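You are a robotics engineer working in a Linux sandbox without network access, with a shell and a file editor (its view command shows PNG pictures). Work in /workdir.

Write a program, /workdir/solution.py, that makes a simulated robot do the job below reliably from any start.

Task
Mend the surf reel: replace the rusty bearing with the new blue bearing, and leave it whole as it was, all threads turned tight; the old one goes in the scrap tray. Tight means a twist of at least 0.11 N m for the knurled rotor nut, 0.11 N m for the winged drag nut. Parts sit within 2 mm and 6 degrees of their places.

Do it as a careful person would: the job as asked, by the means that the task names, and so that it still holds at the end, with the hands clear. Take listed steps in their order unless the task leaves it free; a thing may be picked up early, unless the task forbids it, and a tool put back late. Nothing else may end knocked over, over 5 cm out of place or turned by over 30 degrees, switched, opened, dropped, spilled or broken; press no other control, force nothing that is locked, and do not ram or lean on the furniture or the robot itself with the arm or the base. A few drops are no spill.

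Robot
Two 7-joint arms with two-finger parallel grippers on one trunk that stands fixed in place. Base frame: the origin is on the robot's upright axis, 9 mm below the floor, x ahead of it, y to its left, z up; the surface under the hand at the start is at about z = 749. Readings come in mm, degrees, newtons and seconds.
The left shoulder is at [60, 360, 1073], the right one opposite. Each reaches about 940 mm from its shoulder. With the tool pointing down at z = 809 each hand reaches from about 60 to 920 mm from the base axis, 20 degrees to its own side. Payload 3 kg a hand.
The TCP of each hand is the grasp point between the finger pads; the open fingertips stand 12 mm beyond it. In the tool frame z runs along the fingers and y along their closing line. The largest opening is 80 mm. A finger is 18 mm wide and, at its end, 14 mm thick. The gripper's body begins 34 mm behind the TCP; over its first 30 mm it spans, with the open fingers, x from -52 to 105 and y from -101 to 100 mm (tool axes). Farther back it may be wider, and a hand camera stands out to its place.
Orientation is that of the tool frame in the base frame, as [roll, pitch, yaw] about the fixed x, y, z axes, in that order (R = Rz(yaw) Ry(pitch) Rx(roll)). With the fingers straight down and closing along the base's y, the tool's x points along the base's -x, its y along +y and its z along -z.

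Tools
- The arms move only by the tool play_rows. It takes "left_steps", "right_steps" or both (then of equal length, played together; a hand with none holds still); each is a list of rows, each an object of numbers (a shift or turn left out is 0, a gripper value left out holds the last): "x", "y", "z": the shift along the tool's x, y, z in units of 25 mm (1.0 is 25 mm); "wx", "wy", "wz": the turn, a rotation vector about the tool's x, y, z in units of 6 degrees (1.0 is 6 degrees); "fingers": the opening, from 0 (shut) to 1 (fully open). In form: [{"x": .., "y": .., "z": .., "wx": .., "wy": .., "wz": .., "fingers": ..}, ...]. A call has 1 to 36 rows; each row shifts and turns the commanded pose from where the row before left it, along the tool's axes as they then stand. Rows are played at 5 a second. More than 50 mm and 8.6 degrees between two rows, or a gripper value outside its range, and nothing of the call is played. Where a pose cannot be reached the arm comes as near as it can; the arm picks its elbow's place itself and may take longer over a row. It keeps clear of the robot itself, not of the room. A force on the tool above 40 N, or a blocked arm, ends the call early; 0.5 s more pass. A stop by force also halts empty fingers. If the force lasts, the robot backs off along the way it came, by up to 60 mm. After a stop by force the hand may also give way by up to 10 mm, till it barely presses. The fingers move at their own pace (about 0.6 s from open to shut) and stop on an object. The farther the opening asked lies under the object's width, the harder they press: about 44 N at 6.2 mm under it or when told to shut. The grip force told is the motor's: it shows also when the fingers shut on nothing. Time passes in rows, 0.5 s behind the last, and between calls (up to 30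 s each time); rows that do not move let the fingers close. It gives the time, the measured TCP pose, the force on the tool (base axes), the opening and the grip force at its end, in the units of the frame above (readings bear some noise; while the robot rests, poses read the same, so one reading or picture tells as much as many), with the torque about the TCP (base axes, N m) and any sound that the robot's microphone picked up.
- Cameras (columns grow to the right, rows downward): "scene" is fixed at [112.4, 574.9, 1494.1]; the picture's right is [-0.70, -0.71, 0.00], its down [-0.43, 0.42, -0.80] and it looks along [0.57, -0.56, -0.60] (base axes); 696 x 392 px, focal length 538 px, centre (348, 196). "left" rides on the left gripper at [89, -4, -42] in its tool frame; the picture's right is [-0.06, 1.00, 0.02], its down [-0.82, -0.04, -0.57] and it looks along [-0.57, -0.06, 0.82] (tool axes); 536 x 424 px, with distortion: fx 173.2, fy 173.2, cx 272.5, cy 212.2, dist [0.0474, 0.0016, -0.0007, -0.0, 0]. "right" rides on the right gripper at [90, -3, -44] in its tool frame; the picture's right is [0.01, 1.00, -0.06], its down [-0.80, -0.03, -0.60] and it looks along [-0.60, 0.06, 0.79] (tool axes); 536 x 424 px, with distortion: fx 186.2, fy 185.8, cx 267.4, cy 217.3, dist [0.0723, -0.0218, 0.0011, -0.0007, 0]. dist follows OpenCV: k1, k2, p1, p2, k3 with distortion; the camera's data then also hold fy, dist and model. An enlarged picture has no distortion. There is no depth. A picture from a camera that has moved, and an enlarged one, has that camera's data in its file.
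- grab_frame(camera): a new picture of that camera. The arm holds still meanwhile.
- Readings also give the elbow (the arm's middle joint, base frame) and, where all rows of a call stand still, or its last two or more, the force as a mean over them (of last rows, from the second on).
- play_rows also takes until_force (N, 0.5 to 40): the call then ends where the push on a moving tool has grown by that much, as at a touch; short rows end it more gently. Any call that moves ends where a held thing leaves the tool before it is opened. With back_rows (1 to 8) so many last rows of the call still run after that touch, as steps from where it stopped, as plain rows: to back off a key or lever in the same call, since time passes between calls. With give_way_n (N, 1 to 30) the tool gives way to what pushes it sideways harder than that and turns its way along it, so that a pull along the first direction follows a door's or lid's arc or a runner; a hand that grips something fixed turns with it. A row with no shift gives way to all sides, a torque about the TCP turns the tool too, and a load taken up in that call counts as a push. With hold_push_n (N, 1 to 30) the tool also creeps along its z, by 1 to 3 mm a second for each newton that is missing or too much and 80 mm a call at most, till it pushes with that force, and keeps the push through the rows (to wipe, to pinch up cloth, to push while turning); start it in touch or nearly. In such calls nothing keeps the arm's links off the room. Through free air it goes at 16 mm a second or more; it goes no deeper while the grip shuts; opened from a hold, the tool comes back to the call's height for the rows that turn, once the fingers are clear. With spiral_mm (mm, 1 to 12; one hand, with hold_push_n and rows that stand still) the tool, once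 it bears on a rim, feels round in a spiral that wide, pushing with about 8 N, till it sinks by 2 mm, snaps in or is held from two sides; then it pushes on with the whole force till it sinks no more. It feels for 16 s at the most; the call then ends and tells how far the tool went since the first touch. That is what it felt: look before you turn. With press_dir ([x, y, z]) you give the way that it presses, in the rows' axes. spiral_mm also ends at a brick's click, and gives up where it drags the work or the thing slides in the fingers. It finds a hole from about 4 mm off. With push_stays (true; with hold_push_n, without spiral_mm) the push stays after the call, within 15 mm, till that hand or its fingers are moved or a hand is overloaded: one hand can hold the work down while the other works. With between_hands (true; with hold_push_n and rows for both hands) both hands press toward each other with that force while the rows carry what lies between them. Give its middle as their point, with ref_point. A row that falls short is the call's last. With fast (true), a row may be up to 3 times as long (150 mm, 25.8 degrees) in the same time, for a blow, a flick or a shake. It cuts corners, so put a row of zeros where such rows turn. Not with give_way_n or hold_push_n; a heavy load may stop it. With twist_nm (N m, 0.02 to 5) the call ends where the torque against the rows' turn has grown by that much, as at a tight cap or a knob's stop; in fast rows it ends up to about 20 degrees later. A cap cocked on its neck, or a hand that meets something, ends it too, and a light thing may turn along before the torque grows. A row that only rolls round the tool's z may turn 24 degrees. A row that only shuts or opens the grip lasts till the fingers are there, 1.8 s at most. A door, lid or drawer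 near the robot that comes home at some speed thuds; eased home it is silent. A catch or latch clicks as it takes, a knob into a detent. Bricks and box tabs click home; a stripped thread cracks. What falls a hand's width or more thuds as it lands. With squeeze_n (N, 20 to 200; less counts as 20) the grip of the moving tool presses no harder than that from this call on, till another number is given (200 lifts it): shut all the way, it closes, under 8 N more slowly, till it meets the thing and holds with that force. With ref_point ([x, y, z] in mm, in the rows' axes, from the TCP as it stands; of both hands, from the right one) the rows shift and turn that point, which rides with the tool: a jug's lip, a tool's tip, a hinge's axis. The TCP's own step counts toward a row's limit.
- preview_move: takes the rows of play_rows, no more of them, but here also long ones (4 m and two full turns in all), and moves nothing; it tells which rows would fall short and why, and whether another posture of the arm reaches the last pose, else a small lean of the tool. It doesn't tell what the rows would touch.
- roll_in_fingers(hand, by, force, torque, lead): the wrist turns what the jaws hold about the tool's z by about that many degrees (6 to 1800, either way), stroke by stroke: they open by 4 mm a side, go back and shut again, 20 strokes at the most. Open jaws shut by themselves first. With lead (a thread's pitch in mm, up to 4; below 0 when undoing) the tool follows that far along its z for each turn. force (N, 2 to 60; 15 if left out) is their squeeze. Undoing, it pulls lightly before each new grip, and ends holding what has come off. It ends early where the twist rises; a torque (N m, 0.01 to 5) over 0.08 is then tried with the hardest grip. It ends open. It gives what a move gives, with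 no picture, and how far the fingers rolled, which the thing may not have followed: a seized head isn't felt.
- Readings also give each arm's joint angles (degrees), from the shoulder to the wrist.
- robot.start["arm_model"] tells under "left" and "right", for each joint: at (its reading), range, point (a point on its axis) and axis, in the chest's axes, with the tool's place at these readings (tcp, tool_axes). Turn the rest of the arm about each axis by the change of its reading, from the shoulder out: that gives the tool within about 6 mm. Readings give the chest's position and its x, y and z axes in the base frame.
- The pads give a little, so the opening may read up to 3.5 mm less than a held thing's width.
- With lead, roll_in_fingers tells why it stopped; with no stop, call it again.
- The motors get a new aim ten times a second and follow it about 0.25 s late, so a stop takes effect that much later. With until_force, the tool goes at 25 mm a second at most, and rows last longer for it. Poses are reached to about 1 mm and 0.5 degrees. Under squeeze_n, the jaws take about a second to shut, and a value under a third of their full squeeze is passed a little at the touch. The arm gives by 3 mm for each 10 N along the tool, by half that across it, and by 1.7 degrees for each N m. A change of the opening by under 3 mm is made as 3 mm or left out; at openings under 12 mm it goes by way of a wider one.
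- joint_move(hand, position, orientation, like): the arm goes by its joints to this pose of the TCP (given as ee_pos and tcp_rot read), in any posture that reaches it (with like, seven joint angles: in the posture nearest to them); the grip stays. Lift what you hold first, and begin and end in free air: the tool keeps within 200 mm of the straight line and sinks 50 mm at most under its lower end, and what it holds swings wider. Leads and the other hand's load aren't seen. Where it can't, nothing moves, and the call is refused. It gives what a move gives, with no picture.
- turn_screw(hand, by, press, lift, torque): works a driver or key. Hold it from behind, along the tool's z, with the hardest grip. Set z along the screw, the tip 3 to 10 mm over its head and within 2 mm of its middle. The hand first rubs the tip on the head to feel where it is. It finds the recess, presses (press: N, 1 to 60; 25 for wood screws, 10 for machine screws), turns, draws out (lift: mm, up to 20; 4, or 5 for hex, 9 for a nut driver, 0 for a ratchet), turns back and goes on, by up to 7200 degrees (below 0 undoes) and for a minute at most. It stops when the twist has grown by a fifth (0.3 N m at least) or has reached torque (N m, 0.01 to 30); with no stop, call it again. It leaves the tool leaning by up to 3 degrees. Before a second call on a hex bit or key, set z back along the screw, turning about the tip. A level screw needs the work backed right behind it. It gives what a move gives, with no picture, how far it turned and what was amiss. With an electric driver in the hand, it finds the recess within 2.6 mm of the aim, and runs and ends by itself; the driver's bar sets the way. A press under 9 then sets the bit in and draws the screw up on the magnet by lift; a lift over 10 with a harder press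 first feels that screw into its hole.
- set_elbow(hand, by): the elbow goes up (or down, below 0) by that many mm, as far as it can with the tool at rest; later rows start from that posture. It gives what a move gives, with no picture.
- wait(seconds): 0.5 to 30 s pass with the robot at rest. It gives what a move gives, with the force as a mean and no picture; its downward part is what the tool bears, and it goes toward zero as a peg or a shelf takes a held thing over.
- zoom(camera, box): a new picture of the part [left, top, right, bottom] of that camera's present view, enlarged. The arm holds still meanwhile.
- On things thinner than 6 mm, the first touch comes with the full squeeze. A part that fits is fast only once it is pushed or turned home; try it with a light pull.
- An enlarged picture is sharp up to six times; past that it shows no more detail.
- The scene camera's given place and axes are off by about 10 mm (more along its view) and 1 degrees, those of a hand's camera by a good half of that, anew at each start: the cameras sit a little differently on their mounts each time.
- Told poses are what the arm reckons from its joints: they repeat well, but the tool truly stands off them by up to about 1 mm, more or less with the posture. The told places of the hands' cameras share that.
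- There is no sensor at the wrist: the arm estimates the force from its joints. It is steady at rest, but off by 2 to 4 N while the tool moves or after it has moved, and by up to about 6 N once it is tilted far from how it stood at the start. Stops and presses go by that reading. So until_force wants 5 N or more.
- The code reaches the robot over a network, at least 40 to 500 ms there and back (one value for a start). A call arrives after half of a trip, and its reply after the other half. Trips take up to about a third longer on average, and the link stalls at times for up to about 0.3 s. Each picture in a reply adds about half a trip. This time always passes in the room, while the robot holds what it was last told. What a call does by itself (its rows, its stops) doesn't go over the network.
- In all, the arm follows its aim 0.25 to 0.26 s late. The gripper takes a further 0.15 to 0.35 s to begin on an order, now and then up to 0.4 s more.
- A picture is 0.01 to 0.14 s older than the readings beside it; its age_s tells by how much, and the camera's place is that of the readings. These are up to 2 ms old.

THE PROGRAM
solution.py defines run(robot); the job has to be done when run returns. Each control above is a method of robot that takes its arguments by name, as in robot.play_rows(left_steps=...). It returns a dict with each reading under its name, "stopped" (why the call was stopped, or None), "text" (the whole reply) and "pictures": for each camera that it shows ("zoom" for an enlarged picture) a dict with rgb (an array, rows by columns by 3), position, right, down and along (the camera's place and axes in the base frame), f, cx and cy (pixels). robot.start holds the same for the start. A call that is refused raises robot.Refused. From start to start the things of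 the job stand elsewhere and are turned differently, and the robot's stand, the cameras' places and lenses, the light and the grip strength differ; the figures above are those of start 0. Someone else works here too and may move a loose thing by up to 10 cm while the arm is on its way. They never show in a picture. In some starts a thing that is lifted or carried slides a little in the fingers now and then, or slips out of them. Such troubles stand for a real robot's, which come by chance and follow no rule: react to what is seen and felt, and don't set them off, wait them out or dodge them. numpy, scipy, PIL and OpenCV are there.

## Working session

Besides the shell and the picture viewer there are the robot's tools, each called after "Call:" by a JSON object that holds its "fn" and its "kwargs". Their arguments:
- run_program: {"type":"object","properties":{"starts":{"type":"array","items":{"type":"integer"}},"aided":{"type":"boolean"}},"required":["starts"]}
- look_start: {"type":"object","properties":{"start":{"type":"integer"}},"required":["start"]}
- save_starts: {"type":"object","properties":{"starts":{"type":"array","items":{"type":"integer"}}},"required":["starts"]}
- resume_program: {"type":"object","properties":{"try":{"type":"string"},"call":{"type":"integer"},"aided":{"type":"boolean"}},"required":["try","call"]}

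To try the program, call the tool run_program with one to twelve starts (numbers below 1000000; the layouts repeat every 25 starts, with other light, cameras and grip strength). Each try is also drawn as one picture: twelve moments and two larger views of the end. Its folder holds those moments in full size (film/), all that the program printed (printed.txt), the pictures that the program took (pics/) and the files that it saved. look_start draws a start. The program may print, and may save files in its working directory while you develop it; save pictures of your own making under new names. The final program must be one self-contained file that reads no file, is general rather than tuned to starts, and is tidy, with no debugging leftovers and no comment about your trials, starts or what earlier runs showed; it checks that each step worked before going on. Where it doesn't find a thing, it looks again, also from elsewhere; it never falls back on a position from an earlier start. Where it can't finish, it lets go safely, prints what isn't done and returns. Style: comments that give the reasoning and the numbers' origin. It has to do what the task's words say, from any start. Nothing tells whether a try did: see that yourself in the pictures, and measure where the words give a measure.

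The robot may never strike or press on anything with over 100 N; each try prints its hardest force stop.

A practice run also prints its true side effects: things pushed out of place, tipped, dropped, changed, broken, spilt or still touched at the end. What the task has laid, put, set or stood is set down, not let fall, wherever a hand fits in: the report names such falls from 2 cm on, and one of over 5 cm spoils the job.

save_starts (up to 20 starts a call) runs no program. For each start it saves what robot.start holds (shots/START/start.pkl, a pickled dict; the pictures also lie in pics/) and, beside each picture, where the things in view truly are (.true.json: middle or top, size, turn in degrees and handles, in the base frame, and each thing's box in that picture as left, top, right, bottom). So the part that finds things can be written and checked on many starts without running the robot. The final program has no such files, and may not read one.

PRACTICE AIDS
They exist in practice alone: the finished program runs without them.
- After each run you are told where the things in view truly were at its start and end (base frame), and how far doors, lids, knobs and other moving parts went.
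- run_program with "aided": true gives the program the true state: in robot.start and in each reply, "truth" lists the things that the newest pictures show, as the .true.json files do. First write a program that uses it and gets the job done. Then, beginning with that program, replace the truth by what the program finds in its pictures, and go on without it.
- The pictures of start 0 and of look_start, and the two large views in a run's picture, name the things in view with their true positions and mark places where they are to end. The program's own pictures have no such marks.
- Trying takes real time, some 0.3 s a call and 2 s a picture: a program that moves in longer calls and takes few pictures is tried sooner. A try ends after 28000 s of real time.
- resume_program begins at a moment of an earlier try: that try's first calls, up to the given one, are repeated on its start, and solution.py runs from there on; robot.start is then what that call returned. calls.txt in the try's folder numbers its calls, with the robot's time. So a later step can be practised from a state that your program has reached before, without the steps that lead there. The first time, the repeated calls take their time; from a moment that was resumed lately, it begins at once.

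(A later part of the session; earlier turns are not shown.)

```bash
cd /workdir && cat dev/b_view.py dev/c_hand.py
```

```text
class View:
    """A picture with its camera, corrected by `fix` (shift in mm, turn in degrees, camera axes).
    `white` is the colour that this camera gives the grey table."""

    def __init__(self, picture, fix=np.zeros(6), white=None):
        self.picture = picture
        self.rgb = np.asarray(picture["rgb"], np.float32)
        self.white = np.median(self.rgb) if white is None else white
        self.focal = np.array([picture["f"], picture.get("fy") or picture["f"]])
        self.middle = np.array([picture["cx"], picture["cy"]])
        self.correct(fix)

    def correct(self, fix):
        told = np.array([self.picture[k] for k in ("right", "down", "along")], float).T
        self.eye = np.array(self.picture["position"], float) + told @ fix[:3]
        self.axes = told @ Rotation.from_rotvec(fix[3:], degrees=True).as_matrix()

    def project(self, points):
        seen = (np.asarray(points, float) - self.eye) @ self.axes
        depth = np.maximum(seen[..., 2], 1.0)
        x, y = seen[..., 0] / depth, seen[..., 1] / depth
        if self.picture.get("dist") is not None:
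            k1, k2, p1, p2, k3 = self.picture["dist"]
            r2 = np.minimum(x * x + y * y, 3.5)  # the polynomial folds back outside the picture
            gain = 1 + r2 * (k1 + r2 * (k2 + r2 * k3))
            x, y = (x * gain + 2 * p1 * x * y + p2 * (r2 + 2 * x * x),
                    y * gain + 2 * p2 * x * y + p1 * (r2 + 2 * y * y))
        return np.stack([x, y], -1) * self.focal + self.middle

    def colours(self, points, image=None):
        """What the picture (or an image of its size) shows at the points; NaN outside it."""
        image = self.rgb if image is None else image
        pixels = self.project(points).astype(np.float32)
        flat = pixels.reshape(-1, 1, 2)
        values = [cv2.remap(image, flat[i:i + 30000], None, cv2.INTER_LINEAR, borderValue=(np.nan,) * 4)
                  for i in range(0, len(flat), 30000)]  # remap takes under 2**15 rows
        return np.concatenate(values).reshape(pixels.shape[:-1] + image.shape[2:])

    def on_level(self, pixels, z):
        """Where the rays through pixels of an undistorted picture meet the height z."""
        flat = (np.asarray(pixels, float) - self.middle) / self.focal
        rays = np.concatenate([flat, np.ones(flat.shape[:-1] + (1,))], -1) @ self.axes.T
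        return self.eye + rays * ((z - self.eye[2]) / rays[..., 2])[..., None]


class Hand:
    """One arm with its camera. A pose is a yaw, a lean and the place of `point`, which rides with the tool."""

    def __init__(self, robot, side):
        self.robot, self.side = robot, side
        self.sign = 1 if side == "left" else -1  # the right arm's yaws mirror the left's
        self.reply = robot.start
        self.point = TCP
        self.load = None  # the grip in which it carries a part
        self.fix, self.white = np.zeros(6), None  # see View
        self.shoulder = np.array([60.0, self.sign * 360.0, 1073.0])
        self.yaw = self.lean = 0.0
        self.resync()
        self.first_picture = robot.start["pictures"][side]
        self.first_pose = self.tcp, self.axes

    def read(self, name):
        return np.array(self.reply[f"{self.side}_{name}"], float)

    @property
    def tcp(self):
        return self.read("ee_pos")

    @property
    def axes(self):
        return Rotation.from_euler("xyz", self.read("tcp_rot"), degrees=True).as_matrix()

    @property
    def place(self):
        return self.tcp + self.axes @ self.point

    @property
    def aim(self):
        return self.sent_tcp + self.sent_axes @ self.point - self.nudge

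    @property
    def width(self):
        return float(self.read("width"))

    def resync(self):
        """Rows are relative to the commanded pose, which after a stop is where the tool stands."""
        self.sent_tcp, self.sent_axes, self.nudge = self.tcp, self.axes, np.zeros(3)
        closing = self.sent_axes[:, 1]
        yaw = self.yaw + wrapped(math.degrees(math.atan2(-closing[0], closing[1])) - self.yaw)
        tipped = attitude(yaw).T @ self.sent_axes
        lean = math.degrees(math.atan2(-tipped[0, 2], tipped[2, 2]))
        if math.hypot(yaw - self.yaw, lean - self.lean) > 1:
            self.yaw, self.lean = yaw, lean

    def reaches(self, tcp, axes):
        """Whether the pose is in reach with the elbow still bent; a straight arm flips its posture.
        By the arm model the wrist is 207 mm behind the TCP and 88 mm aside, 719 mm from the shoulder at most."""
        to_wrist = tcp - 207 * axes[:, 2] - self.shoulder
        along = to_wrist @ axes[:, 2]
        across = np.linalg.norm(to_wrist - along * axes[:, 2]) - 88
        return 250 < math.hypot(along, across) < 712

    def towards(self, tcp):
        """The place, drawn in to the shoulder as far as the upright hand needs to reach it."""
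        for share in np.arange(1, 0.3, -0.02):
            drawn = self.shoulder + (tcp - self.shoulder) * (share, share, 1)
            if self.reaches(drawn, attitude(0)):
                return drawn
        return tcp

    def outward(self, place):
        x, y, _ = place - self.shoulder
        return math.degrees(math.atan2(y, x))

    def side_yaw(self, place):
        """The yaw for a raised camera: fingers 75 degrees across the forearm, since in line with it the wrist locks."""
        return self.outward(place) - self.sign * 105

    def yaws(self, first, second):
        """Two yaws given for the left arm as this arm's, the lower first."""
        return sorted((self.sign * first, self.sign * second))

    def play(self, rows, **options):
        """False where the robot ended the move early."""
        for i in range(0, len(rows), 36):
            self.reply = self.robot.play_rows(**{f"{self.side}_steps": rows[i:i + 36]}, **options)
            short = self.reply["stopped"] or "out of reach" in self.reply["text"]
            slipped = self.load and self.width < self.load.width - 4
            if short or slipped:
                self.resync()
                if slipped:
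                    self.load = None
                    raise Slipped
                return False
        return True

    def row(self, shift, spin):
        """The next row. The robot rounds shifts to 0.1 mm, which would add up if it weren't followed here."""
        shift, spin = np.round(shift, 1), np.round(spin, 2)
        self.sent_tcp = self.sent_tcp + self.sent_axes @ shift
        self.sent_axes = self.sent_axes @ Rotation.from_rotvec(spin, degrees=True).as_matrix()
        return dict(zip(("x", "y", "z", "wx", "wy", "wz"), map(float, (*shift / 25, *spin / 6))))

    def rows_to(self, place, axes):
        shift = self.sent_axes.T @ (place + self.nudge - axes @ self.point - self.sent_tcp)
        spin = Rotation.from_matrix(self.sent_axes.T @ axes).as_rotvec(degrees=True)
        excess = max(np.linalg.norm(shift) / 49, np.linalg.norm(spin) / 8.4)  # over a row's limits
        if excess <= 1:
            return [self.row(shift, spin)]
        return [self.row(shift / excess, spin / excess)] + self.rows_to(place, axes)

    def follow(self, legs, step=40.0, turn=7.5, **options):
        """Move in straight legs (place, yaw, lean), by at most `step` mm and `turn` degrees a row."""
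        rows, start = [], np.r_[self.aim, self.yaw, self.lean]
        for end in map(np.hstack, legs):
            count = max(1, np.linalg.norm((end - start)[:3]) / step, np.linalg.norm((end - start)[3:]) / turn)
            for pose in np.linspace(start, end, math.ceil(count) + 1)[1:]:
                rows += self.rows_to(pose[:3], attitude(*pose[3:]))
            start = end
        self.yaw = (self.yaw + legs[-1][1]) / 2  # so that a stop on the way is read as the right turn
        if not self.play(rows, **options):
            return False
        _, self.yaw, self.lean = legs[-1]
        return True

    def move(self, goal, yaw=None, lean=None, **options):
        leg = goal, self.yaw if yaw is None else yaw, self.lean if lean is None else lean
        return self.follow([leg], **options)

    def stand_aside(self):
        self.point = TCP
        self.move(np.array([380.0, self.sign * 580.0, 1180.0]), 0.0, 0.0)

    @property
    def wound_up(self):
        """Moves close by the shoulder wind its first and third joints toward their ends (164 degrees)."""
        first, _, third = self.read("joint angles")[:3]
        return abs(first) > 130 or abs(third) > 100

    def unwind(self, lowest):
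        """Go back to the arm's first posture, high above the table, if the TCP can first be raised over `lowest`."""
        home = {name: list(map(float, self.robot.start[f"{self.side}_{reading}"])) for name, reading in (
            ("position", "ee_pos"), ("orientation", "tcp_rot"), ("like", "joint angles"))}
        self.point = TCP
        self.move(self.towards(at_height(self.aim, max(self.aim[2], lowest + 60))))
        if self.tcp[2] > lowest:
            with suppress(self.robot.Refused):
                self.reply = self.robot.joint_move(hand=self.side, **home)
                self.yaw = 0.0
                self.resync()

    def roll(self, degrees, rise=0.0):
        """Turn the upright hand about its own axis, anticlockwise from above, which may be done in long rows."""
        count = max(1, math.ceil(abs(degrees) / 22))
        rises = np.diff(np.linspace(0, rise, count + 1).round(1))
        self.yaw += degrees / 2
        if not self.play([self.row(-UP * each, -UP * degrees / count) for each in rises]):
            return False
        self.yaw += degrees / 2
        return True

    def feel(self, goal, force=8.0, step=4.0):
        """Go straight up or down to the goal; False if something is in the way.
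        The force reading is noisy, so a stop counts only if it comes again at the same height."""
        yaw, lean = self.yaw, self.lean
        back = math.copysign(3.0, self.aim[2] - goal[2])
        last = math.inf
        for _ in range(6):
            if self.move(goal, yaw, lean, step=step, until_force=force):
                return True
            height = self.place[2]
            if abs(height - last) < 1.5:
                break
            last, step = height, min(step, 2.0)
            self.move(at_height(goal, height + back), yaw, lean)
        return False

    def press(self, force, lowest):
        """Push straight down till the tool bears about that force; False if it sinks to `lowest` instead.
        The arm gives 0.3 mm a newton or more, so steps of that size never overshoot."""
        free = self.read("contact_force")[2]
        for _ in range(25):
            missing = force + free - self.read("contact_force")[2]
            if missing < 2 or self.place[2] < lowest or not self.move(self.aim - 0.3 * missing * UP, step=2):
                break
        return self.place[2] > lowest

    def open(self, opening):
        """Open the jaws and make sure that they have, as they sometimes start late."""
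        self.load = None
        for _ in range(3):
            self.play([{"fingers": opening / 80}])
            if abs(self.width - opening) < 3.2:
                break

    def grip(self, width, squeeze=200):
        self.play([{"fingers": 0.0}], squeeze_n=squeeze)
        if self.width > width + 1:
            self.rest()
        return self.holds(width)

    def holds(self, width):
        return abs(self.width - width) < 2.0

    def settle(self, goal, within=0.5):
        """Joint friction leaves the tool up to a millimetre off its aim. Nudge it there,
        by less than the whole error, which would overshoot, and never so far that it presses."""
        for _ in range(6):
            if np.linalg.norm((goal - self.place) * (1, 1, 0.5)) < within:
                break
            self.nudge = np.clip(self.nudge + 0.7 * (self.aim - self.place), -2, 2)
            self.move(goal)

    def rest(self):
        """The tool creeps on for a moment after a move, and a picture is older than its pose."""
        self.play([{}, {}])

    def picture(self):
        self.rest()
        self.reply = {**self.reply, **self.robot.grab_frame(camera=self.side)}
        return View(self.reply["pictures"][self.side], self.fix)

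    def close_up(self, target, radius):
        """An enlarged picture of the ball round the target."""
        self.rest()
        tcp, axes = self.first_pose
        corners = target + radius * np.vstack([np.eye(3), -np.eye(3)])
        pixels = View(self.first_picture, self.fix).project(tcp + (corners - self.tcp) @ self.axes @ axes.T)
        size = np.array(self.first_picture["rgb"].shape[1::-1])
        half = size / 2 * np.clip(1.1 * (np.ptp(pixels, axis=0) / size).max(), 1 / 6, 0.9)
        middle = np.clip(pixels.mean(0), half, size - half)
        box = [int(v) for v in (*(middle - half), *(middle + half))]
        self.reply = {**self.reply, **self.robot.zoom(camera=self.side, box=box)}
        return View(self.reply["pictures"]["zoom"], self.fix, self.white)
```

```bash
cd /workdir && cat dev/d_fit.py dev/e_reel.py dev/f_part.py
```

```text
def spokes(count):
    angles = np.arange(count) * 2 * math.pi / count
    return np.stack([np.cos(angles), np.sin(angles), np.zeros(count)], -1)


def level_grid(middle, reach, pitch):
    steps = np.arange(-round(reach / pitch), round(reach / pitch) + 1) * pitch
    x, y = np.meshgrid(steps, steps, indexing="ij")
    return middle + np.stack([x, y, np.zeros_like(x)], -1)


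def rim_pixels(view, middle, radius, wall, span, step=0):
    """Edge pixels within `span` mm of the outline of an upright disc whose top is at `middle`,
    and how far under that top each lies: where the wall faces the camera the outline is its foot.
    `step` is +1 or -1 where it's known to get brighter or darker outwards."""
    outward = spokes(120)
    drop = np.where(outward @ (view.eye - middle) > radius, wall, 0.0)
    offsets = np.linspace(-span, span, 2 * round(span / 0.08) + 1)
    points = (middle - drop[:, None] * UP)[:, None] + outward[:, None] * (radius + offsets)[:, None]
    slope = np.gradient(cv2.GaussianBlur(view.colours(points), (0, 1), 2.0), axis=1)
    strength = np.nan_to_num(step * slope.sum(-1) if step else np.linalg.norm(slope, axis=-1))
    best = np.clip(strength.argmax(1), 1, len(offsets) - 2)
    before, peak, after = (strength[np.arange(len(best)), best + k] for k in (-1, 0, 1))
    clear = (peak > np.maximum(before, after)) & (peak > 0.3 * np.median(peak))
    between = 0.5 * (after - before) / np.maximum(2 * peak - before - after, 1e-6)  # the parabola's top
    found = radius + offsets[best] + between * (offsets[1] - offsets[0])
    return view.project(middle - drop[:, None] * UP + outward * found[:, None])[clear], drop[clear]


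def rim_misfit(view, pixels, drop, middle, radius):
    return np.linalg.norm((view.on_level(pixels, middle[2] - drop) - middle)[:, :2], axis=1) - radius


def spot_flange(view, guess, reach):
    """Middle of the spool's pale flange round the black drag nut, and how well it matches (0 to 1)."""
    grid = level_grid(guess, reach + 30, 0.5)
    grey = view.colours(grid).mean(-1)
    grey = np.nan_to_num(grey, nan=np.nanmedian(grey))
    radius = np.linalg.norm(level_grid(TCP, 30, 0.5), axis=-1)
    pattern = np.select([radius < 17, radius < 27.5], [0.0, 1.0], 0.35).astype(np.float32)
    match = cv2.matchTemplate(grey, pattern, cv2.TM_CCOEFF_NORMED)
    i, j = np.unravel_index(match.argmax(), match.shape)
    return grid[i + 60, j + 60], float(match[i, j])


def ramp(value, low, high):
    return np.clip(np.nan_to_num((value - low) / (high - low)), 0, 1)


def reel_likeness(view, feet):
    """How much the picture looks like the whole reel standing at each of these places (0 to 1):
    orange skirt, teal line, pale flange, black nut."""
    toward = (view.eye - feet) * (1, 1, 0)
    toward /= np.linalg.norm(toward, axis=-1, keepdims=True) + 1e-6
    aside = np.cross(UP, toward)

    def band(radius, height, angles):
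        ways = [toward * math.cos(a) + aside * math.sin(a) for a in np.radians(angles)]
        return np.array([view.colours(feet + radius * way + height * UP) for way in ways]) + 4

    skirt, line = band(28, 124, (-30, 0, 30)), band(25, 146, (-30, 0, 30))
    flange, nut = band(23, 157, (-100, -50, 0, 50, 100)), band(8, 162, (0, 120, 240))
    orange = ramp((skirt[..., 0] - skirt[..., 1:].max(-1)) / skirt.sum(-1), 0.05, 0.18).mean(0)
    teal = ramp(np.minimum(line[..., 1] - line[..., 0], 3 * (line[..., 1] - 0.9 * line[..., 2]))
                / line.sum(-1), 0.02, 0.12).mean(0)
    ring = ramp(flange.min(-1) / nut.max(-1).mean(0), 1.1, 2.0).mean(0)
    return ((orange + 0.1) * (teal + 0.3) * (ring + 0.1) / 1.573).astype(np.float32)


def reel_candidates(views, table):
    """Likely places of the reel's foot, the best first. The cameras disagree by a
    centimetre or two, so each one's evidence is spread that far before they are added."""
    feet = level_grid(np.array([600.0, 0.0, table]), 480, 4)
    maps = [reel_likeness(view, feet) for view in views]
    votes = sum(cv2.GaussianBlur(cv2.dilate(m, np.ones((7, 7))), (0, 0), 2.5) for m in maps)
    found = []
    while len(found) < 3 and votes.max() > 0.3:
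        best = np.unravel_index(votes.argmax(), votes.shape)
        found.append((feet[best], votes.max()))
        votes[np.linalg.norm(feet - feet[best], axis=-1) < 70] = 0
    return found


def calibrate(views, guess):
    """The hand camera's error, and the middles of the spool's flange and of the drag nut's disc.
    Both rims must come out at one place from every view."""
    spread = np.repeat([6.0, 0.6], 3)  # how far the told camera pose may be off
    pixels = [view.project(spot_flange(view, guess, 30)[0]) for view in views]

    def middles_apart(q):
        for view in views:
            view.correct(q[:6])
        return np.concatenate([(view.on_level(pixel, q[8]) - q[6:])[:2] for view, pixel in zip(views, pixels)]
                              + [q[:6] / spread, (q[8:] - guess[2]) / 20])

    def rims_apart(q):
        misfits = [0.1 * q[:6] / spread]
        for view, (flange, nut) in zip(views, rims):
            view.correct(q[:6])
            misfits += [rim_misfit(view, *flange, q[6:9], q[12]), rim_misfit(view, *nut, q[9:12], q[13])]
        return np.concatenate(misfits)

    q = least_squares(middles_apart, np.r_[np.zeros(6), guess]).x
    q = np.r_[q, q[6:] + 5.5 * UP, 27.3, 16.9]
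    for span in (3.0, 1.5, 0.8):
        rims = []
        for view in views:
            view.correct(q[:6])
            edge, drop = rim_pixels(view, q[6:9], q[12], 1.0, span, -1)
            far = drop == 0  # the flange's near side shows two edges close together
            rims.append(((edge[far], drop[far]), rim_pixels(view, q[9:12], q[13], 4.6, span, +1)))
        fit = least_squares(rims_apart, q, loss="cauchy", f_scale=span / 4)
        q = fit.x
    rims_apart(q)
    return q[:6], q[6:9], q[9:12], float(np.median(abs(fit.fun)))


def rotor_angle(views, foot):
    """Direction of the rotor's bail. The dark tops of its two arms give the angle, the bright wire the side."""
    ring = spokes(16)
    arms = np.vstack([ring * (6.0, 3.1, 0) + (0, side * 35.0, 56) for side in (1, -1)])
    outward = 0.8 * np.vstack([ring, ring])
    wire = np.array([heading(a) for a in range(-70, 71, 5)])

    def brightness(points, angle):
        return np.array([np.log(view.colours(foot + points @ turned(angle, 0).T).mean(-1) + 10) for view in views])

    def arm_edges(angle):
        step = brightness(arms + outward, angle) - brightness(arms - outward, angle)
        return np.nansum(np.minimum(np.maximum(step, -0.5 * step), 0.5))

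    def wire_gleam(angle):
        inside, on, outside = (brightness(wire * r + (51 + 5 * wire[:, :1]) * UP, angle) for r in (36.5, 38.7, 41))
        return np.nansum(np.minimum(abs(on - inside), 0.3) + np.minimum(abs(on - outside), 0.3))

    angles = np.arange(-90, 90, 0.5)
    scores = np.array([arm_edges(angle) for angle in angles])
    angle = angles[sum(np.roll(scores, k) for k in range(-2, 3)).argmax()]
    return float(max((angle, angle + 180), key=wire_gleam))


# How well a pixel has a colour (0 to 1), given as shares of the bare table's red, green and blue.
# The limits leave room for shade and for the colours' own scatter.

def blue(r, g, b):
    return ramp((b - r) / (b + r), 0.12, 0.28) * ramp(b / g, 1.1, 1.3)


def teal(r, g, b):
    return ramp(g / r, 1.05, 1.3) * ramp(g / b, 0.85, 0.95)


def red(r, g, b):
    return ramp(r / np.maximum(g, b), 1.5, 2.0)


def orange(r, g, b):
    return ramp(r / g, 1.1, 1.35) * ramp(r / b, 1.3, 1.8)


def rusty(r, g, b):
    return ramp(r / g, 1.1, 1.28) * ramp(r / g, 2.4, 2.0) * ramp(g / b, 0.85, 1.0) * ramp(g, 0.78, 0.62)


def brass(r, g, b):
    return ramp(g / b, 1.15, 1.5) * ramp(r / g, 1.55, 1.35) * ramp(r / g, 0.85, 0.95)


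def pale(r, g, b):
    return ramp(np.min([r, g, b], 0) / np.max([r, g, b], 0), 0.58, 0.74) * ramp(g, 0.42, 0.68)


def black(r, g, b):
    return ramp(np.max([r, g, b], 0), 0.85, 0.65)


def edge_field(image, faint):
    """Edges as complex numbers of twice their direction, so that either sign counts. All that are stronger
    than `faint` count alike: steel on the grey table has next to no contrast."""
    along_x, along_y = np.gradient(cv2.GaussianBlur(image, (0, 0), 0.8), axis=(0, 1))
    edges = np.nan_to_num(((along_x + 1j * along_y) ** 2).sum(-1))
    return edges / (abs(edges) + faint ** 2)


def summed(values, weights):
    return cv2.filter2D(values.astype(np.float32), -1, weights.astype(np.float32), borderType=cv2.BORDER_CONSTANT)


class Shape:
    """A part as a set of tubes: colour, inner and outer radius, bottom and top, and for
    those that aren't whole, from which x to which. `lies` are the ways it comes to rest on a table."""

    def __init__(self, *tubes, lies=(UPRIGHT, ON_EDGE), ribs=0):
        self.lies, self.colours = lies, [tube[0] for tube in tubes]
        self.radius, self.height = (max(tube[k] for tube in tubes) for k in (2, 4))
        self.round = all(len(tube) == 5 for tube in tubes)
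        self.pitch = max(0.5, self.radius / 35)  # mm a pixel of its drawings
        grain = self.pitch / 1.8  # fine enough to leave no pixel empty
        layers = np.outer(np.linspace(0, self.height, math.ceil(self.height / grain) + 1), UP)
        grid = (level_grid(TCP, self.radius, grain).reshape(-1, 1, 3) + layers).reshape(-1, 3)
        measures = np.hypot(grid[:, 0], grid[:, 1]), grid[:, 2], grid[:, 0]
        points, faces = [], []
        for n, (_, *limits) in enumerate(tubes):
            depths = np.array([(measures[k // 2] - limit) * (-1) ** k for k, limit in enumerate(limits)])
            skin = abs(depths.min(0) - grain / 2) < 0.51 * grain
            points.append(grid[skin] - self.height / 2 * UP)
            faces.append(6 * n + depths[:, skin].argmin(0))
        self.points, self.faces = np.vstack(points), np.concatenate(faces)
        outer_wall = self.faces == 6 * len(tubes) - 5
        self.ribs = 3 * (outer_wall & (np.sin(ribs * np.angle(self.points @ (1, 1j, 0))) > 0))

    def rest_height(self, lie):
        """How high its middle is when it touches the table."""
        return -(self.points @ turned(0, *lie)[2]).min()

    def drawings(self, eye, lie, angles):
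        """Which of its faces shows where (255 for none), seen from `eye` and drawn on the level of its middle."""
        points = self.points @ turned(0, *lie).T
        order = np.argsort(points[:, 2])  # what is higher is drawn later
        points, faces = points[order], (self.faces + self.ribs * (lie == ON_EDGE))[order]
        scale = eye[2] / (eye[2] - points[:, 2])
        spread, shift = points @ (1, 1j, 0) * scale, eye @ (1, 1j, 0) * (1 - scale)
        for angle in np.radians(angles):
            flat = (spread * np.exp(1j * angle) + shift) / self.pitch
            cells = np.round([flat.real, flat.imag]).astype(int)
            half = abs(cells).max() + 3
            drawing = np.full((2 * half + 1, 2 * half + 1), 255, np.uint8)
            drawing[tuple(cells + half)] = faces
            yield drawing

    def matches(self, view, guess, reach, lie, angles):
        """For each angle, how well the picture shows it within `reach` of the guess (0 to 1), and where.
        Its lines must be there both along and across it, or any straight edge would pass for a ring on edge."""
        middle = self.rest_height(lie) * UP
        places = level_grid(guess, reach + self.radius + self.height / 2 + 2, self.pitch)
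        image = view.colours(places + middle)
        edges = edge_field(np.log(image + 20), 0.03)
        shares = np.moveaxis((cv2.GaussianBlur(image, (0, 0), 0.8) + 4) / (view.white + 4), -1, 0)
        tints = [colour(*shares) for colour in self.colours]
        in_reach = abs(places - guess).max(-1) < reach
        for angle, drawing in zip(angles, self.drawings(view.eye - guess - middle, lie, angles)):
            lines = edge_field((drawing[..., None] == np.unique(drawing)).astype(np.float32), 0.4)
            across = (lines * np.exp(-2j * math.radians(angle))).real > 0
            fits = [np.maximum(summed(edges.real, some.real) + summed(edges.imag, some.imag), 0) / abs(some).sum()
                    for some in lines * abs(lines) * [across, ~across]]
            colour = sum(summed(tint, drawing // 6 == n) for n, tint in enumerate(tints)) / (drawing < 255).sum()
            score = np.sqrt(fits[0] * fits[1]) * colour ** 2 * in_reach
            i, j = np.unravel_index(score.argmax(), score.shape)
            peak = np.s_[max(i - 3, 0):i + 4, max(j - 3, 0):j + 4]
            weights = np.maximum(score[peak] - 0.8 * score[i, j], 1e-12)
            yield score[i, j], *np.tensordot(weights, places[peak], 2) / weights.sum()

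    def spot(self, views, guess, reach, lies=None):
        """How it lies and points by all the views, and each view's score and place for that."""
        def best(lie, angles, guesses, within):
            angles = [0] if self.round and lie[0] % 180 == 0 else angles
            found = np.array([list(self.matches(*each, within, lie, angles)) for each in zip(views, guesses)])
            k = found[..., 0].sum(0).argmax()
            return lie, float(angles[k]), found[:, k, 0], found[:, k, 1:]

        def refined(lie):
            _, angle, _, places = best(lie, range(0, 360, 12), [guess] * len(views), reach)
            return best(lie, angle + np.arange(-7, 8), places, 4)

        return max(map(refined, lies or self.lies), key=lambda found: found[2].sum())


def spot_tray(view, guess, reach):
    """Corners of the yellow tray (100 by 80 mm, its rim 22 mm up), or None."""
    grid = level_grid(guess, reach, 2)
    r, g, b = np.moveaxis(view.colours(grid + 20 * UP) + 4, -1, 0)
    mask = cv2.morphologyEx(np.uint8((r > 1.8 * b) & (g > 0.61 * r)), cv2.MORPH_CLOSE, np.ones((3, 3)))
    for outline in cv2.findContours(mask, cv2.RETR_EXTERNAL, cv2.CHAIN_APPROX_SIMPLE)[0]:
        box = cv2.minAreaRect(outline)
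        if abs(2 * np.sort(box[1]) - (80, 100)).sum() < 35 and cv2.contourArea(outline) > 0.7 * np.prod(box[1]):
            return np.array([grid[0, 0] + (2 * i, 2 * j, 0) for j, i in cv2.boxPoints(box)])
    return None
```

```bash
cd /workdir && cat dev/g_bench.py
```

```text
def hand_hull(opening):
    """Points on the underside of the fingers, palm, side box, camera and wrist, in tool axes."""
    gap = opening / 2
    slabs = [(-9, 9, gap, gap + 14, 12), (-12, 12, gap, gap + 26, -15), (-34, 34, 0, 101, -34),
             (-52, -34, 0, 45, -40), (34, 105, 0, 26, -36), (-55, 55, 0, 55, -130)]
    return np.array([(x, side * y, z) for x0, x1, y0, y1, z in slabs for side in (1, -1)
                     for x in np.linspace(x0, x1, 2 + int((x1 - x0) / 15))
                     for y in np.linspace(y0, y1, 2 + int((y1 - y0) / 15))])


def clearance(points, posts):
    """The least distance of the points from upright cylinders (x, y, top, radius)."""
    aside = np.linalg.norm(points[:, None, :2] - posts[:, :2], axis=-1) - posts[:, 3]
    return np.maximum(aside, points[:, None, 2] - posts[:, 2]).min()


def busy_cells(view, cells):
    """Where the table isn't bare: any edge in the picture, or no picture."""
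    shade = np.log(cv2.GaussianBlur(view.colours(cells), (0, 0), 1.0) + 20)
    edges = np.hypot(*np.gradient(shade, axis=(0, 1))).max(-1)
    return ~(edges < max(0.028, 5 * np.nanpercentile(edges, 25)))


class Bench:
    """The table round the reel: finding things on it, picking them up and setting them down.
    The first of the hands works; the other helps with what lies beyond its reach."""

    def __init__(self, hands, axis, facing, parts):
        self.hands, self.hand = hands, hands[0]
        self.axis, self.facing, self.parts = axis, facing, parts
        self.tray = self.held = None
        self.cells = self.room = None

    def near_reel(self, behind, left):
        return self.axis + behind * heading(self.facing) + left * heading(self.facing + 90)

    def posts(self, but):
        """Everything known to stand on the table, as cylinders for `clearance`."""
        things = [(self.near_reel(behind, left) + top * UP, radius) for behind, left, top, radius in (
            (0, 0, SHAFT_TOP, 5), (0, 0, NECK_TOP, 25), (55, 0, 80, 25), (97, 0, 112, 22),  # shaft, body, stem, post
            (45, 58, 45, 21), (5, 0, 6, 53), (65, 0, 6, 53))]  # crank, base plate
        for part in self.parts:
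            if part is but:
                continue
            if part.place is None:
                things.append((self.axis + (part.seat + part.shape.height) * UP, part.shape.radius + 2))
            else:
                points = part.placed(part.shape.points) - part.place
                things.append((part.place + points[:, 2].max() * UP, np.hypot(*points.T[:2]).max()))
        if self.tray is not None:
            rim = np.linspace(self.tray, np.roll(self.tray, 1, axis=0), 9).reshape(-1, 3)
            things += [(point + 22 * UP, 6) for point in 0.9 * rim + 0.1 * self.tray.mean(0)]
        return np.array([(*top, radius) for top, radius in things])

    # ----- Moving -----

    def use(self, hand):
        if hand is not self.hand:
            self.rise()
            self.hand.stand_aside()
            self.hand = hand
        if hand.white is None:
            bare = self.near_reel(-200, 40 * hand.sign)
            self.look_down(bare, 260)
            hand.white = np.median(hand.close_up(bare, 90).rgb, (0, 1))

    def hand_for(self, place, rather=None):
        tcp = at_height(place, self.axis[2] + CRUISE + 12)
        able = [hand for hand in (rather or self.hands[0], *self.hands) if hand.reaches(tcp, attitude(0))]
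        return able[0] if able else min(self.hands, key=lambda hand: np.linalg.norm(tcp - hand.shoulder))

    def rise(self):
        hand = self.hand
        hand.move(at_height(hand.aim, max(hand.aim[2], self.axis[2] + CRUISE)))

    def travel(self, goal, yaw, lean=0.0, point=None, opening=None):
        """Up, across above the reel, and down to the goal; False if it doesn't get there."""
        hand = self.hand
        point = hand.point if point is None else np.array(point, float)
        cruise = self.axis[2] + CRUISE
        above = at_height(goal, max(goal[2], cruise)) - attitude(yaw, lean) @ point
        for attempt in range(3):
            if hand.wound_up:
                hand.unwind(cruise + 70 - (hand.axes @ point)[2])  # on the way the tool may sink by 50 mm
            hand.point = TCP  # a straight line of the TCP stays in reach, one of the point may not
            top = at_height(hand.aim, max(hand.aim[2], cruise - (hand.axes @ point)[2]))
            legs = [(top, hand.yaw, hand.lean)] * 2 if top[2] > hand.aim[2] + 1 else []
            if abs(lean - hand.lean) > 10:  # turning while it leans would take the wrist out of reach
                legs += [(top, hand.yaw, 0), (above, yaw, 0)]
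            arrived = hand.follow(legs + [(above, yaw, lean)])
            hand.point = point
            if arrived and not (hand.wound_up and attempt == 0):
                if opening is not None:
                    hand.open(opening)
                return goal[2] >= cruise or hand.feel(goal, force=12, step=5)
        return False

    # ----- Looking -----

    def look_down(self, place, height, yaw=0.0):
        return self.travel(self.hand.towards(place + height * UP), yaw, point=TIPS)

    def look_round(self, target, radius, side=0):
        """Two close views from opposite sides. What is left of the camera's error cancels between them."""
        hand = self.hand
        first, second = sorted(hand.yaws(side - 180, side), key=lambda yaw: abs(yaw - hand.yaw))
        self.look_down(target, max(128, self.axis[2] + CRUISE - target[2]), first)
        view = hand.close_up(target, radius)
        hand.roll(second - hand.yaw)
        return [view, hand.close_up(target, radius)]

    def survey(self):
        """Look over the table from in front of the reel and note how much bare room each spot has."""
        self.look_down(self.near_reel(-140, 0), 350)
        view = self.hand.picture()
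        self.cells = level_grid(self.axis, 400, 2.5)
        bare = ~busy_cells(view, self.cells)
        self.room = 2.5 * cv2.distanceTransform(bare.astype(np.uint8), cv2.DIST_L2, 5)
        return view

    def patches(self, near, yaw, count=None):
        """Take the camera over the table patch by patch, the nearest first."""
        places = [self.near_reel(*offset) for offset in product((-240, -90, 60), range(-450, 451, 150))]
        for place in sorted(places, key=lambda place: np.linalg.norm(place - near))[:count]:
            if self.look_down(place, 260, yaw * self.hand.sign):
                yield place

    def sight(self, part, guess, hand, enough):
        """How well a close look at the guess matches the part. If that is enough, note how it lies."""
        guess, shape, posts = at_height(guess, self.axis[2]), part.shape, self.posts(part)
        self.use(self.hand_for(guess, hand))

        def unhidden(side):
            eyes = np.outer((1, -1), heading(side * self.hand.sign)) * CAMERA[0] + (CRUISE + 54) * UP
            return min(clearance(guess + np.linspace(0.1 * eyes, eyes, 12).reshape(-1, 3), posts), shape.radius)

        views = self.look_round(guess + shape.height / 2 * UP, shape.radius + 28, max((0, 45, 90), key=unhidden))
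        lie, angle, scores, (one, other) = shape.spot(views, guess, 28)
        raised = 0.0
        if self.hand.fix.any():  # calibrated views differ only where it lies higher, as on the base plate
            base = views[1].eye - views[0].eye
            share = (one - other) @ base / (base @ base)
            raised = share * (views[0].eye[2] - guess[2] - shape.height / 2)
            if not -4 < raised < 12 or np.linalg.norm(one - other - share * base) > 4:
                return 0.0
        score = min(scores.mean(), 1.5 * scores.min())
        if score > enough:
            part.place, part.angle, part.lie = (one + other) / 2 + raised * (raised > 2.8) * UP, angle, lie
        return score

    def locate(self, part, hand=None):
        """Find the part where it was left, or wherever it has rolled or been moved to. Another reel lies in
        pieces on this table, so a fair match elsewhere counts only once the search has shown no better one."""
        if part.place is not None and self.sight(part, part.place, hand, FAIR) > FAIR:
            return
        near = self.near_reel(-60, 0) if part.place is None else part.place
        tried = [(0.0, other.place) for other in self.parts if other is not part and other.place is not None]
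        for yaw, count, lies in ((0, 12, None if part is self.held else [part.lie]), (-90, None, None)):
            for patch in self.patches(near, yaw, count):
                view = self.hand.close_up(patch, 110)
                found = [part.shape.spot([view], patch + 71 * heading(a), 52, lies)[2:] for a in range(45, 360, 90)]
                for (score,), (guess,) in sorted(found, key=lambda each: -each[0][0]):
                    doubts = sum(np.linalg.norm(guess - place) < 12 for _, place in tried)
                    if score > 0.2 + 0.15 * doubts:
                        tried.append((self.sight(part, guess, hand, GOOD), guess))
                        if tried[-1][0] > GOOD:
                            return
            for score, guess in sorted(tried, key=lambda each: np.linalg.norm(each[1] - near) / 3000 - each[0]):
                if score > FAIR and self.sight(part, guess, hand, FAIR) > FAIR:
                    return
        raise Stuck(f"the {part.name} wasn't found")

    def locate_tray(self):
        if self.sight_tray(spot_tray(self.survey(), self.axis, 450) if self.tray is None else self.tray):
            return
        for patch in self.patches(self.axis, 0):
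            if self.sight_tray(spot_tray(self.hand.picture(), patch, 250)):
                return
        raise Stuck("the scrap tray wasn't found")

    def sight_tray(self, corners):
        if corners is None:
            return False
        self.look_down(corners.mean(0), 220)
        self.tray = spot_tray(self.hand.picture(), corners.mean(0), 200)
        return self.tray is not None

    # ----- Choosing a grip -----

    def usual_grips(self, part):
        low, high = self.hand.yaws(-180, 90)
        if part.grip.lean:
            yaws = self.hand.side_yaw(part.place) + np.array([0, 15, -15, 30, -30])
        else:
            yaws = wrapped(part.angle) + np.arange(-360, 361, 15 if part.shape.round else 180)
            yaws = sorted((yaw for yaw in yaws if low <= yaw <= high), key=abs)
        return [(yaw, part.grip) for yaw in yaws]

    def waist_grips(self, part):
        """Grips for a part that has fallen over or lies hemmed in. The hand is upright, or leans by 24 degrees,
        which is as far as the camera clears the table; tipping back from there stands the part up."""
        hand, shape, tilt = self.hand, part.shape, part.lie[0]
        height, width, offset = part.waist
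        waist = max(part.placed(np.array([(0, y, height - shape.height / 2) for y in (offset, -offset)])),
                    key=lambda point: point[2])
        low, high = hand.yaws(-180, 90)
        for turn, lean in product(range(-360, 361, 180 if offset else 15), (24, 0)):
            yaw = wrapped(part.angle) + turn
            if not low <= yaw <= high or lean and abs(yaw - hand.outward(waist)) > 125:
                continue
            by_waist = tilt % 180 == 0 or turn % 180 == 0
            by_faces = shape.round and turn % 90 == 0
            across = width if by_waist else shape.height if by_faces else 0
            opening = min((across or math.hypot(width, shape.height)) + 11, 80)
            either_way = tilt == 180 or shape.round and UPSIDE_DOWN not in shape.lies
            rights = bool(tilt and lean and by_waist and (either_way or turn % 360 == 180))
            axes = attitude(yaw, lean)
            tcp = waist - 6 * axes[:, 2]  # any deeper and the palm meets the spool
            tcp[2] = max(tcp[2], part.place[2] + 0.8 - (hand_hull(0) @ axes[2]).min())
            yield yaw, Grip(tuple(axes.T @ (part.place - tcp)), across, opening, lean, rights)

    def roominess(self, foot, yaw, grip, posts):
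        """Merit of a grip by the room that it leaves the hand; far below 0 where the hand would meet something."""
        free = clearance(foot + (hand_hull(grip.opening) - grip.foot) @ attitude(yaw, grip.lean).T, posts)
        beside = foot - self.cells[0, 0] + np.outer((1, -1), heading(yaw + 90)) * (grip.opening / 2 + 17)
        i, j = np.clip(np.round(beside[:, :2] / 2.5).astype(int), 0, len(self.room) - 1).T
        return min(15, free, 8 * free - 16) + min(*self.room[i, j], 5) / 2

    def best_grip(self, part, failed):
        """The usual grip if there is room for it, else one that stands the part up, else one that gets it out."""
        posts = self.posts(part)
        usual = [] if part.lie[0] else self.usual_grips(part)
        choices = [(30 - n / 8, *each) for n, each in enumerate(usual)]
        choices += [(20 * grip.rights - grip.lean / 8 - 15 * (not grip.width), yaw, grip)
                    for yaw, grip in self.waist_grips(part)]

        def merit(choice):
            liking, yaw, grip = choice
            failures = sum(abs(yaw - other) < 25 for other, lean in failed if lean == grip.lean)
            return liking + self.roominess(part.place, yaw, grip, posts) - 18 * failures

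        return max(choices, key=merit)[1:]

    def free_spot(self, part, taker, yaw, lean):
        """The nearest bare spot in front of the reel, with its yaw, where the held part can be left for `taker`."""
        hand = self.hand
        spots, room = self.cells[::4, ::4].reshape(-1, 3), self.room[::4, ::4].ravel()
        ahead = (self.axis - spots) @ heading(self.facing)
        needs = max(part.shape.radius, part.grip.opening / 2 + 14) + 10
        spots = spots[(room > needs) & (ahead > 100) & (ahead < 290)]
        posts, hull = self.posts(part), hand_hull(hand.load.opening)
        cost = np.linalg.norm(spots - self.near_reel(-120, 40 * taker.sign), axis=1)
        for other in self.parts:  # beside a tall part the palm couldn't come down for a flat one
            if other.place is not None and part.shape.height > other.shape.height + 32:
                cost += 4 * np.maximum(130 - np.linalg.norm(spots - other.place, axis=1), 0)
        for spot in spots[np.argsort(cost)]:
            yaw = hand.side_yaw(spot) if lean < -5 else yaw
            axes = attitude(yaw, lean)
            tcp = spot - axes @ hand.point
            if (hand.reaches(tcp + CRUISE * UP, axes) and hand.reaches(tcp, axes) and self.hand_for(spot, taker) is taker
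                    and clearance(spot[None], posts) > needs + 12 and clearance(tcp + hull @ axes.T, posts) > 12):
                return spot, yaw
        raise Stuck(f"there is no room on the table for the {part.name}")

    # ----- Handling -----

    def pick(self, part, foot, yaw, grip=None, squeeze=200):
        """Grip the part whose foot is there; the hand's point is then that foot."""
        hand, grip = self.hand, grip or part.grip
        fingertips = ((hand_hull(0) - grip.foot) @ attitude(0, grip.lean)[2]).min()
        above = foot + UP * (np.ptp(part.shape.points @ turned(0, *part.lie)[2]) + 5 - fingertips)
        if not self.travel(above, yaw, grip.lean, grip.foot, grip.opening):
            return False
        hand.settle(above, 0.6)
        if not hand.feel(foot, force=10) and hand.place[2] > foot[2] + 1.5:
            return False
        hand.settle(foot, 0.6)
        if not hand.grip(grip.width, squeeze) and grip.width or hand.width < 3:
            hand.open(grip.opening)
            return False
        # The jaws centre it between them; along them it stays where it stood.
        hand.point = np.where((1, 0, 1), hand.axes.T @ (foot - hand.tcp), hand.point)
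        self.held, hand.load = part, replace(grip, width=hand.width)
        return True

    def lower(self, part, spot, yaw, lean=0.0):
        """Stand the held part on the spot and let go of it; False, still holding it, if something is in the way."""
        hand = self.hand
        if self.travel(spot + 12 * UP, yaw, lean):
            hand.feel(spot - UP, force=8, step=2)
        if hand.place[2] > spot[2] + 8:
            return False
        part.place, part.angle, self.held = spot, yaw, None
        hand.open(hand.load.opening)
        return True

    def set_down(self, part, taker, yaw=0.0, lean=None):
        lean = self.hand.lean if lean is None else lean
        for _ in range(TRIES):
            spot, yaw = self.free_spot(part, taker, yaw, lean)
            if self.lower(part, spot, yaw, lean):
                return
            self.room[np.linalg.norm(self.cells - spot, axis=-1) < 80] = 0  # something has been put there
        raise Stuck(f"the {part.name} can't be set down")

    def stand_up(self, part, taker):
        """Set the part, just gripped by its waist, down in the open and as nearly upright as the table lets the
        hand lean; it tips the rest of the way. From any other grip, only turn it to suit one that rights it."""
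        hand, tilt = self.hand, part.lie[0]
        if not hand.load.rights:
            turn = hand.yaw - part.angle if tilt % 180 and not hand.load.lean else 180
            yaw = hand.sign * wrapped(hand.sign * turn - 225)
            return self.set_down(part, taker, np.clip(yaw, *hand.yaws(-180, 90)))
        body = (part.placed(part.shape.points) - hand.tcp) @ hand.axes
        for lean in range(max(24 - tilt, -60), 25):
            up = attitude(0, lean)[2]
            lowest = min((body @ up).min(), (hand_hull(0) @ up).min() - 2)
            if (body @ up).min() - lowest < 8:
                break
        self.rise()
        hand.point = body.mean(0) + up * (lowest - body.mean(0) @ up)
        self.set_down(part, taker, -45 * hand.sign, lean)

    def fetch(self, part, taker):
        """Get the part into the taker's usual grip; if it lies too far off, the other hand brings it nearer."""
        failed = []
        for _ in range(3 * TRIES):
            self.locate(part, taker)
            yaw, grip = self.best_grip(part, failed)
            ready = grip is part.grip and self.hand is taker
            if not ready:
                self.survey()
            with suppress(Slipped):
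                if not self.pick(part, part.place, yaw, grip):
                    failed.append((yaw, grip.lean))
                    if len(failed) == 2:
                        self.take_stock(part)
                elif ready:
                    return
                elif grip is part.grip:
                    self.set_down(part, taker)
                else:
                    self.stand_up(part, taker)
        raise Stuck(f"the {part.name} can't be picked up")

    def take_stock(self, but):
        """Find everything anew, as something may have been moved into the hand's way."""
        for part in self.parts:
            if part.place is not None and part is not but:
                self.locate(part)
        self.locate_tray()
        self.survey()

    def scrap(self, part):
        for _ in range(TRIES):
            self.locate(part)
            self.locate_tray()
            if cv2.pointPolygonTest(self.tray[:, :2].astype(np.float32), tuple(part.place[:2]), True) > 3:
                return self.use(self.hands[0])
            floor = self.tray.mean(0) + 4 * UP
            hand = self.hand_for(floor)
            self.fetch(part, hand)
            posts = self.posts(part)
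            yaw, _ = max(self.usual_grips(part), key=lambda each: round(self.roominess(floor, *each, posts) / 4))
            with suppress(Slipped):
                if not self.lower(part, floor, yaw):
                    self.set_down(part, hand)
        raise Stuck(f"the {part.name} isn't in the scrap tray")
```

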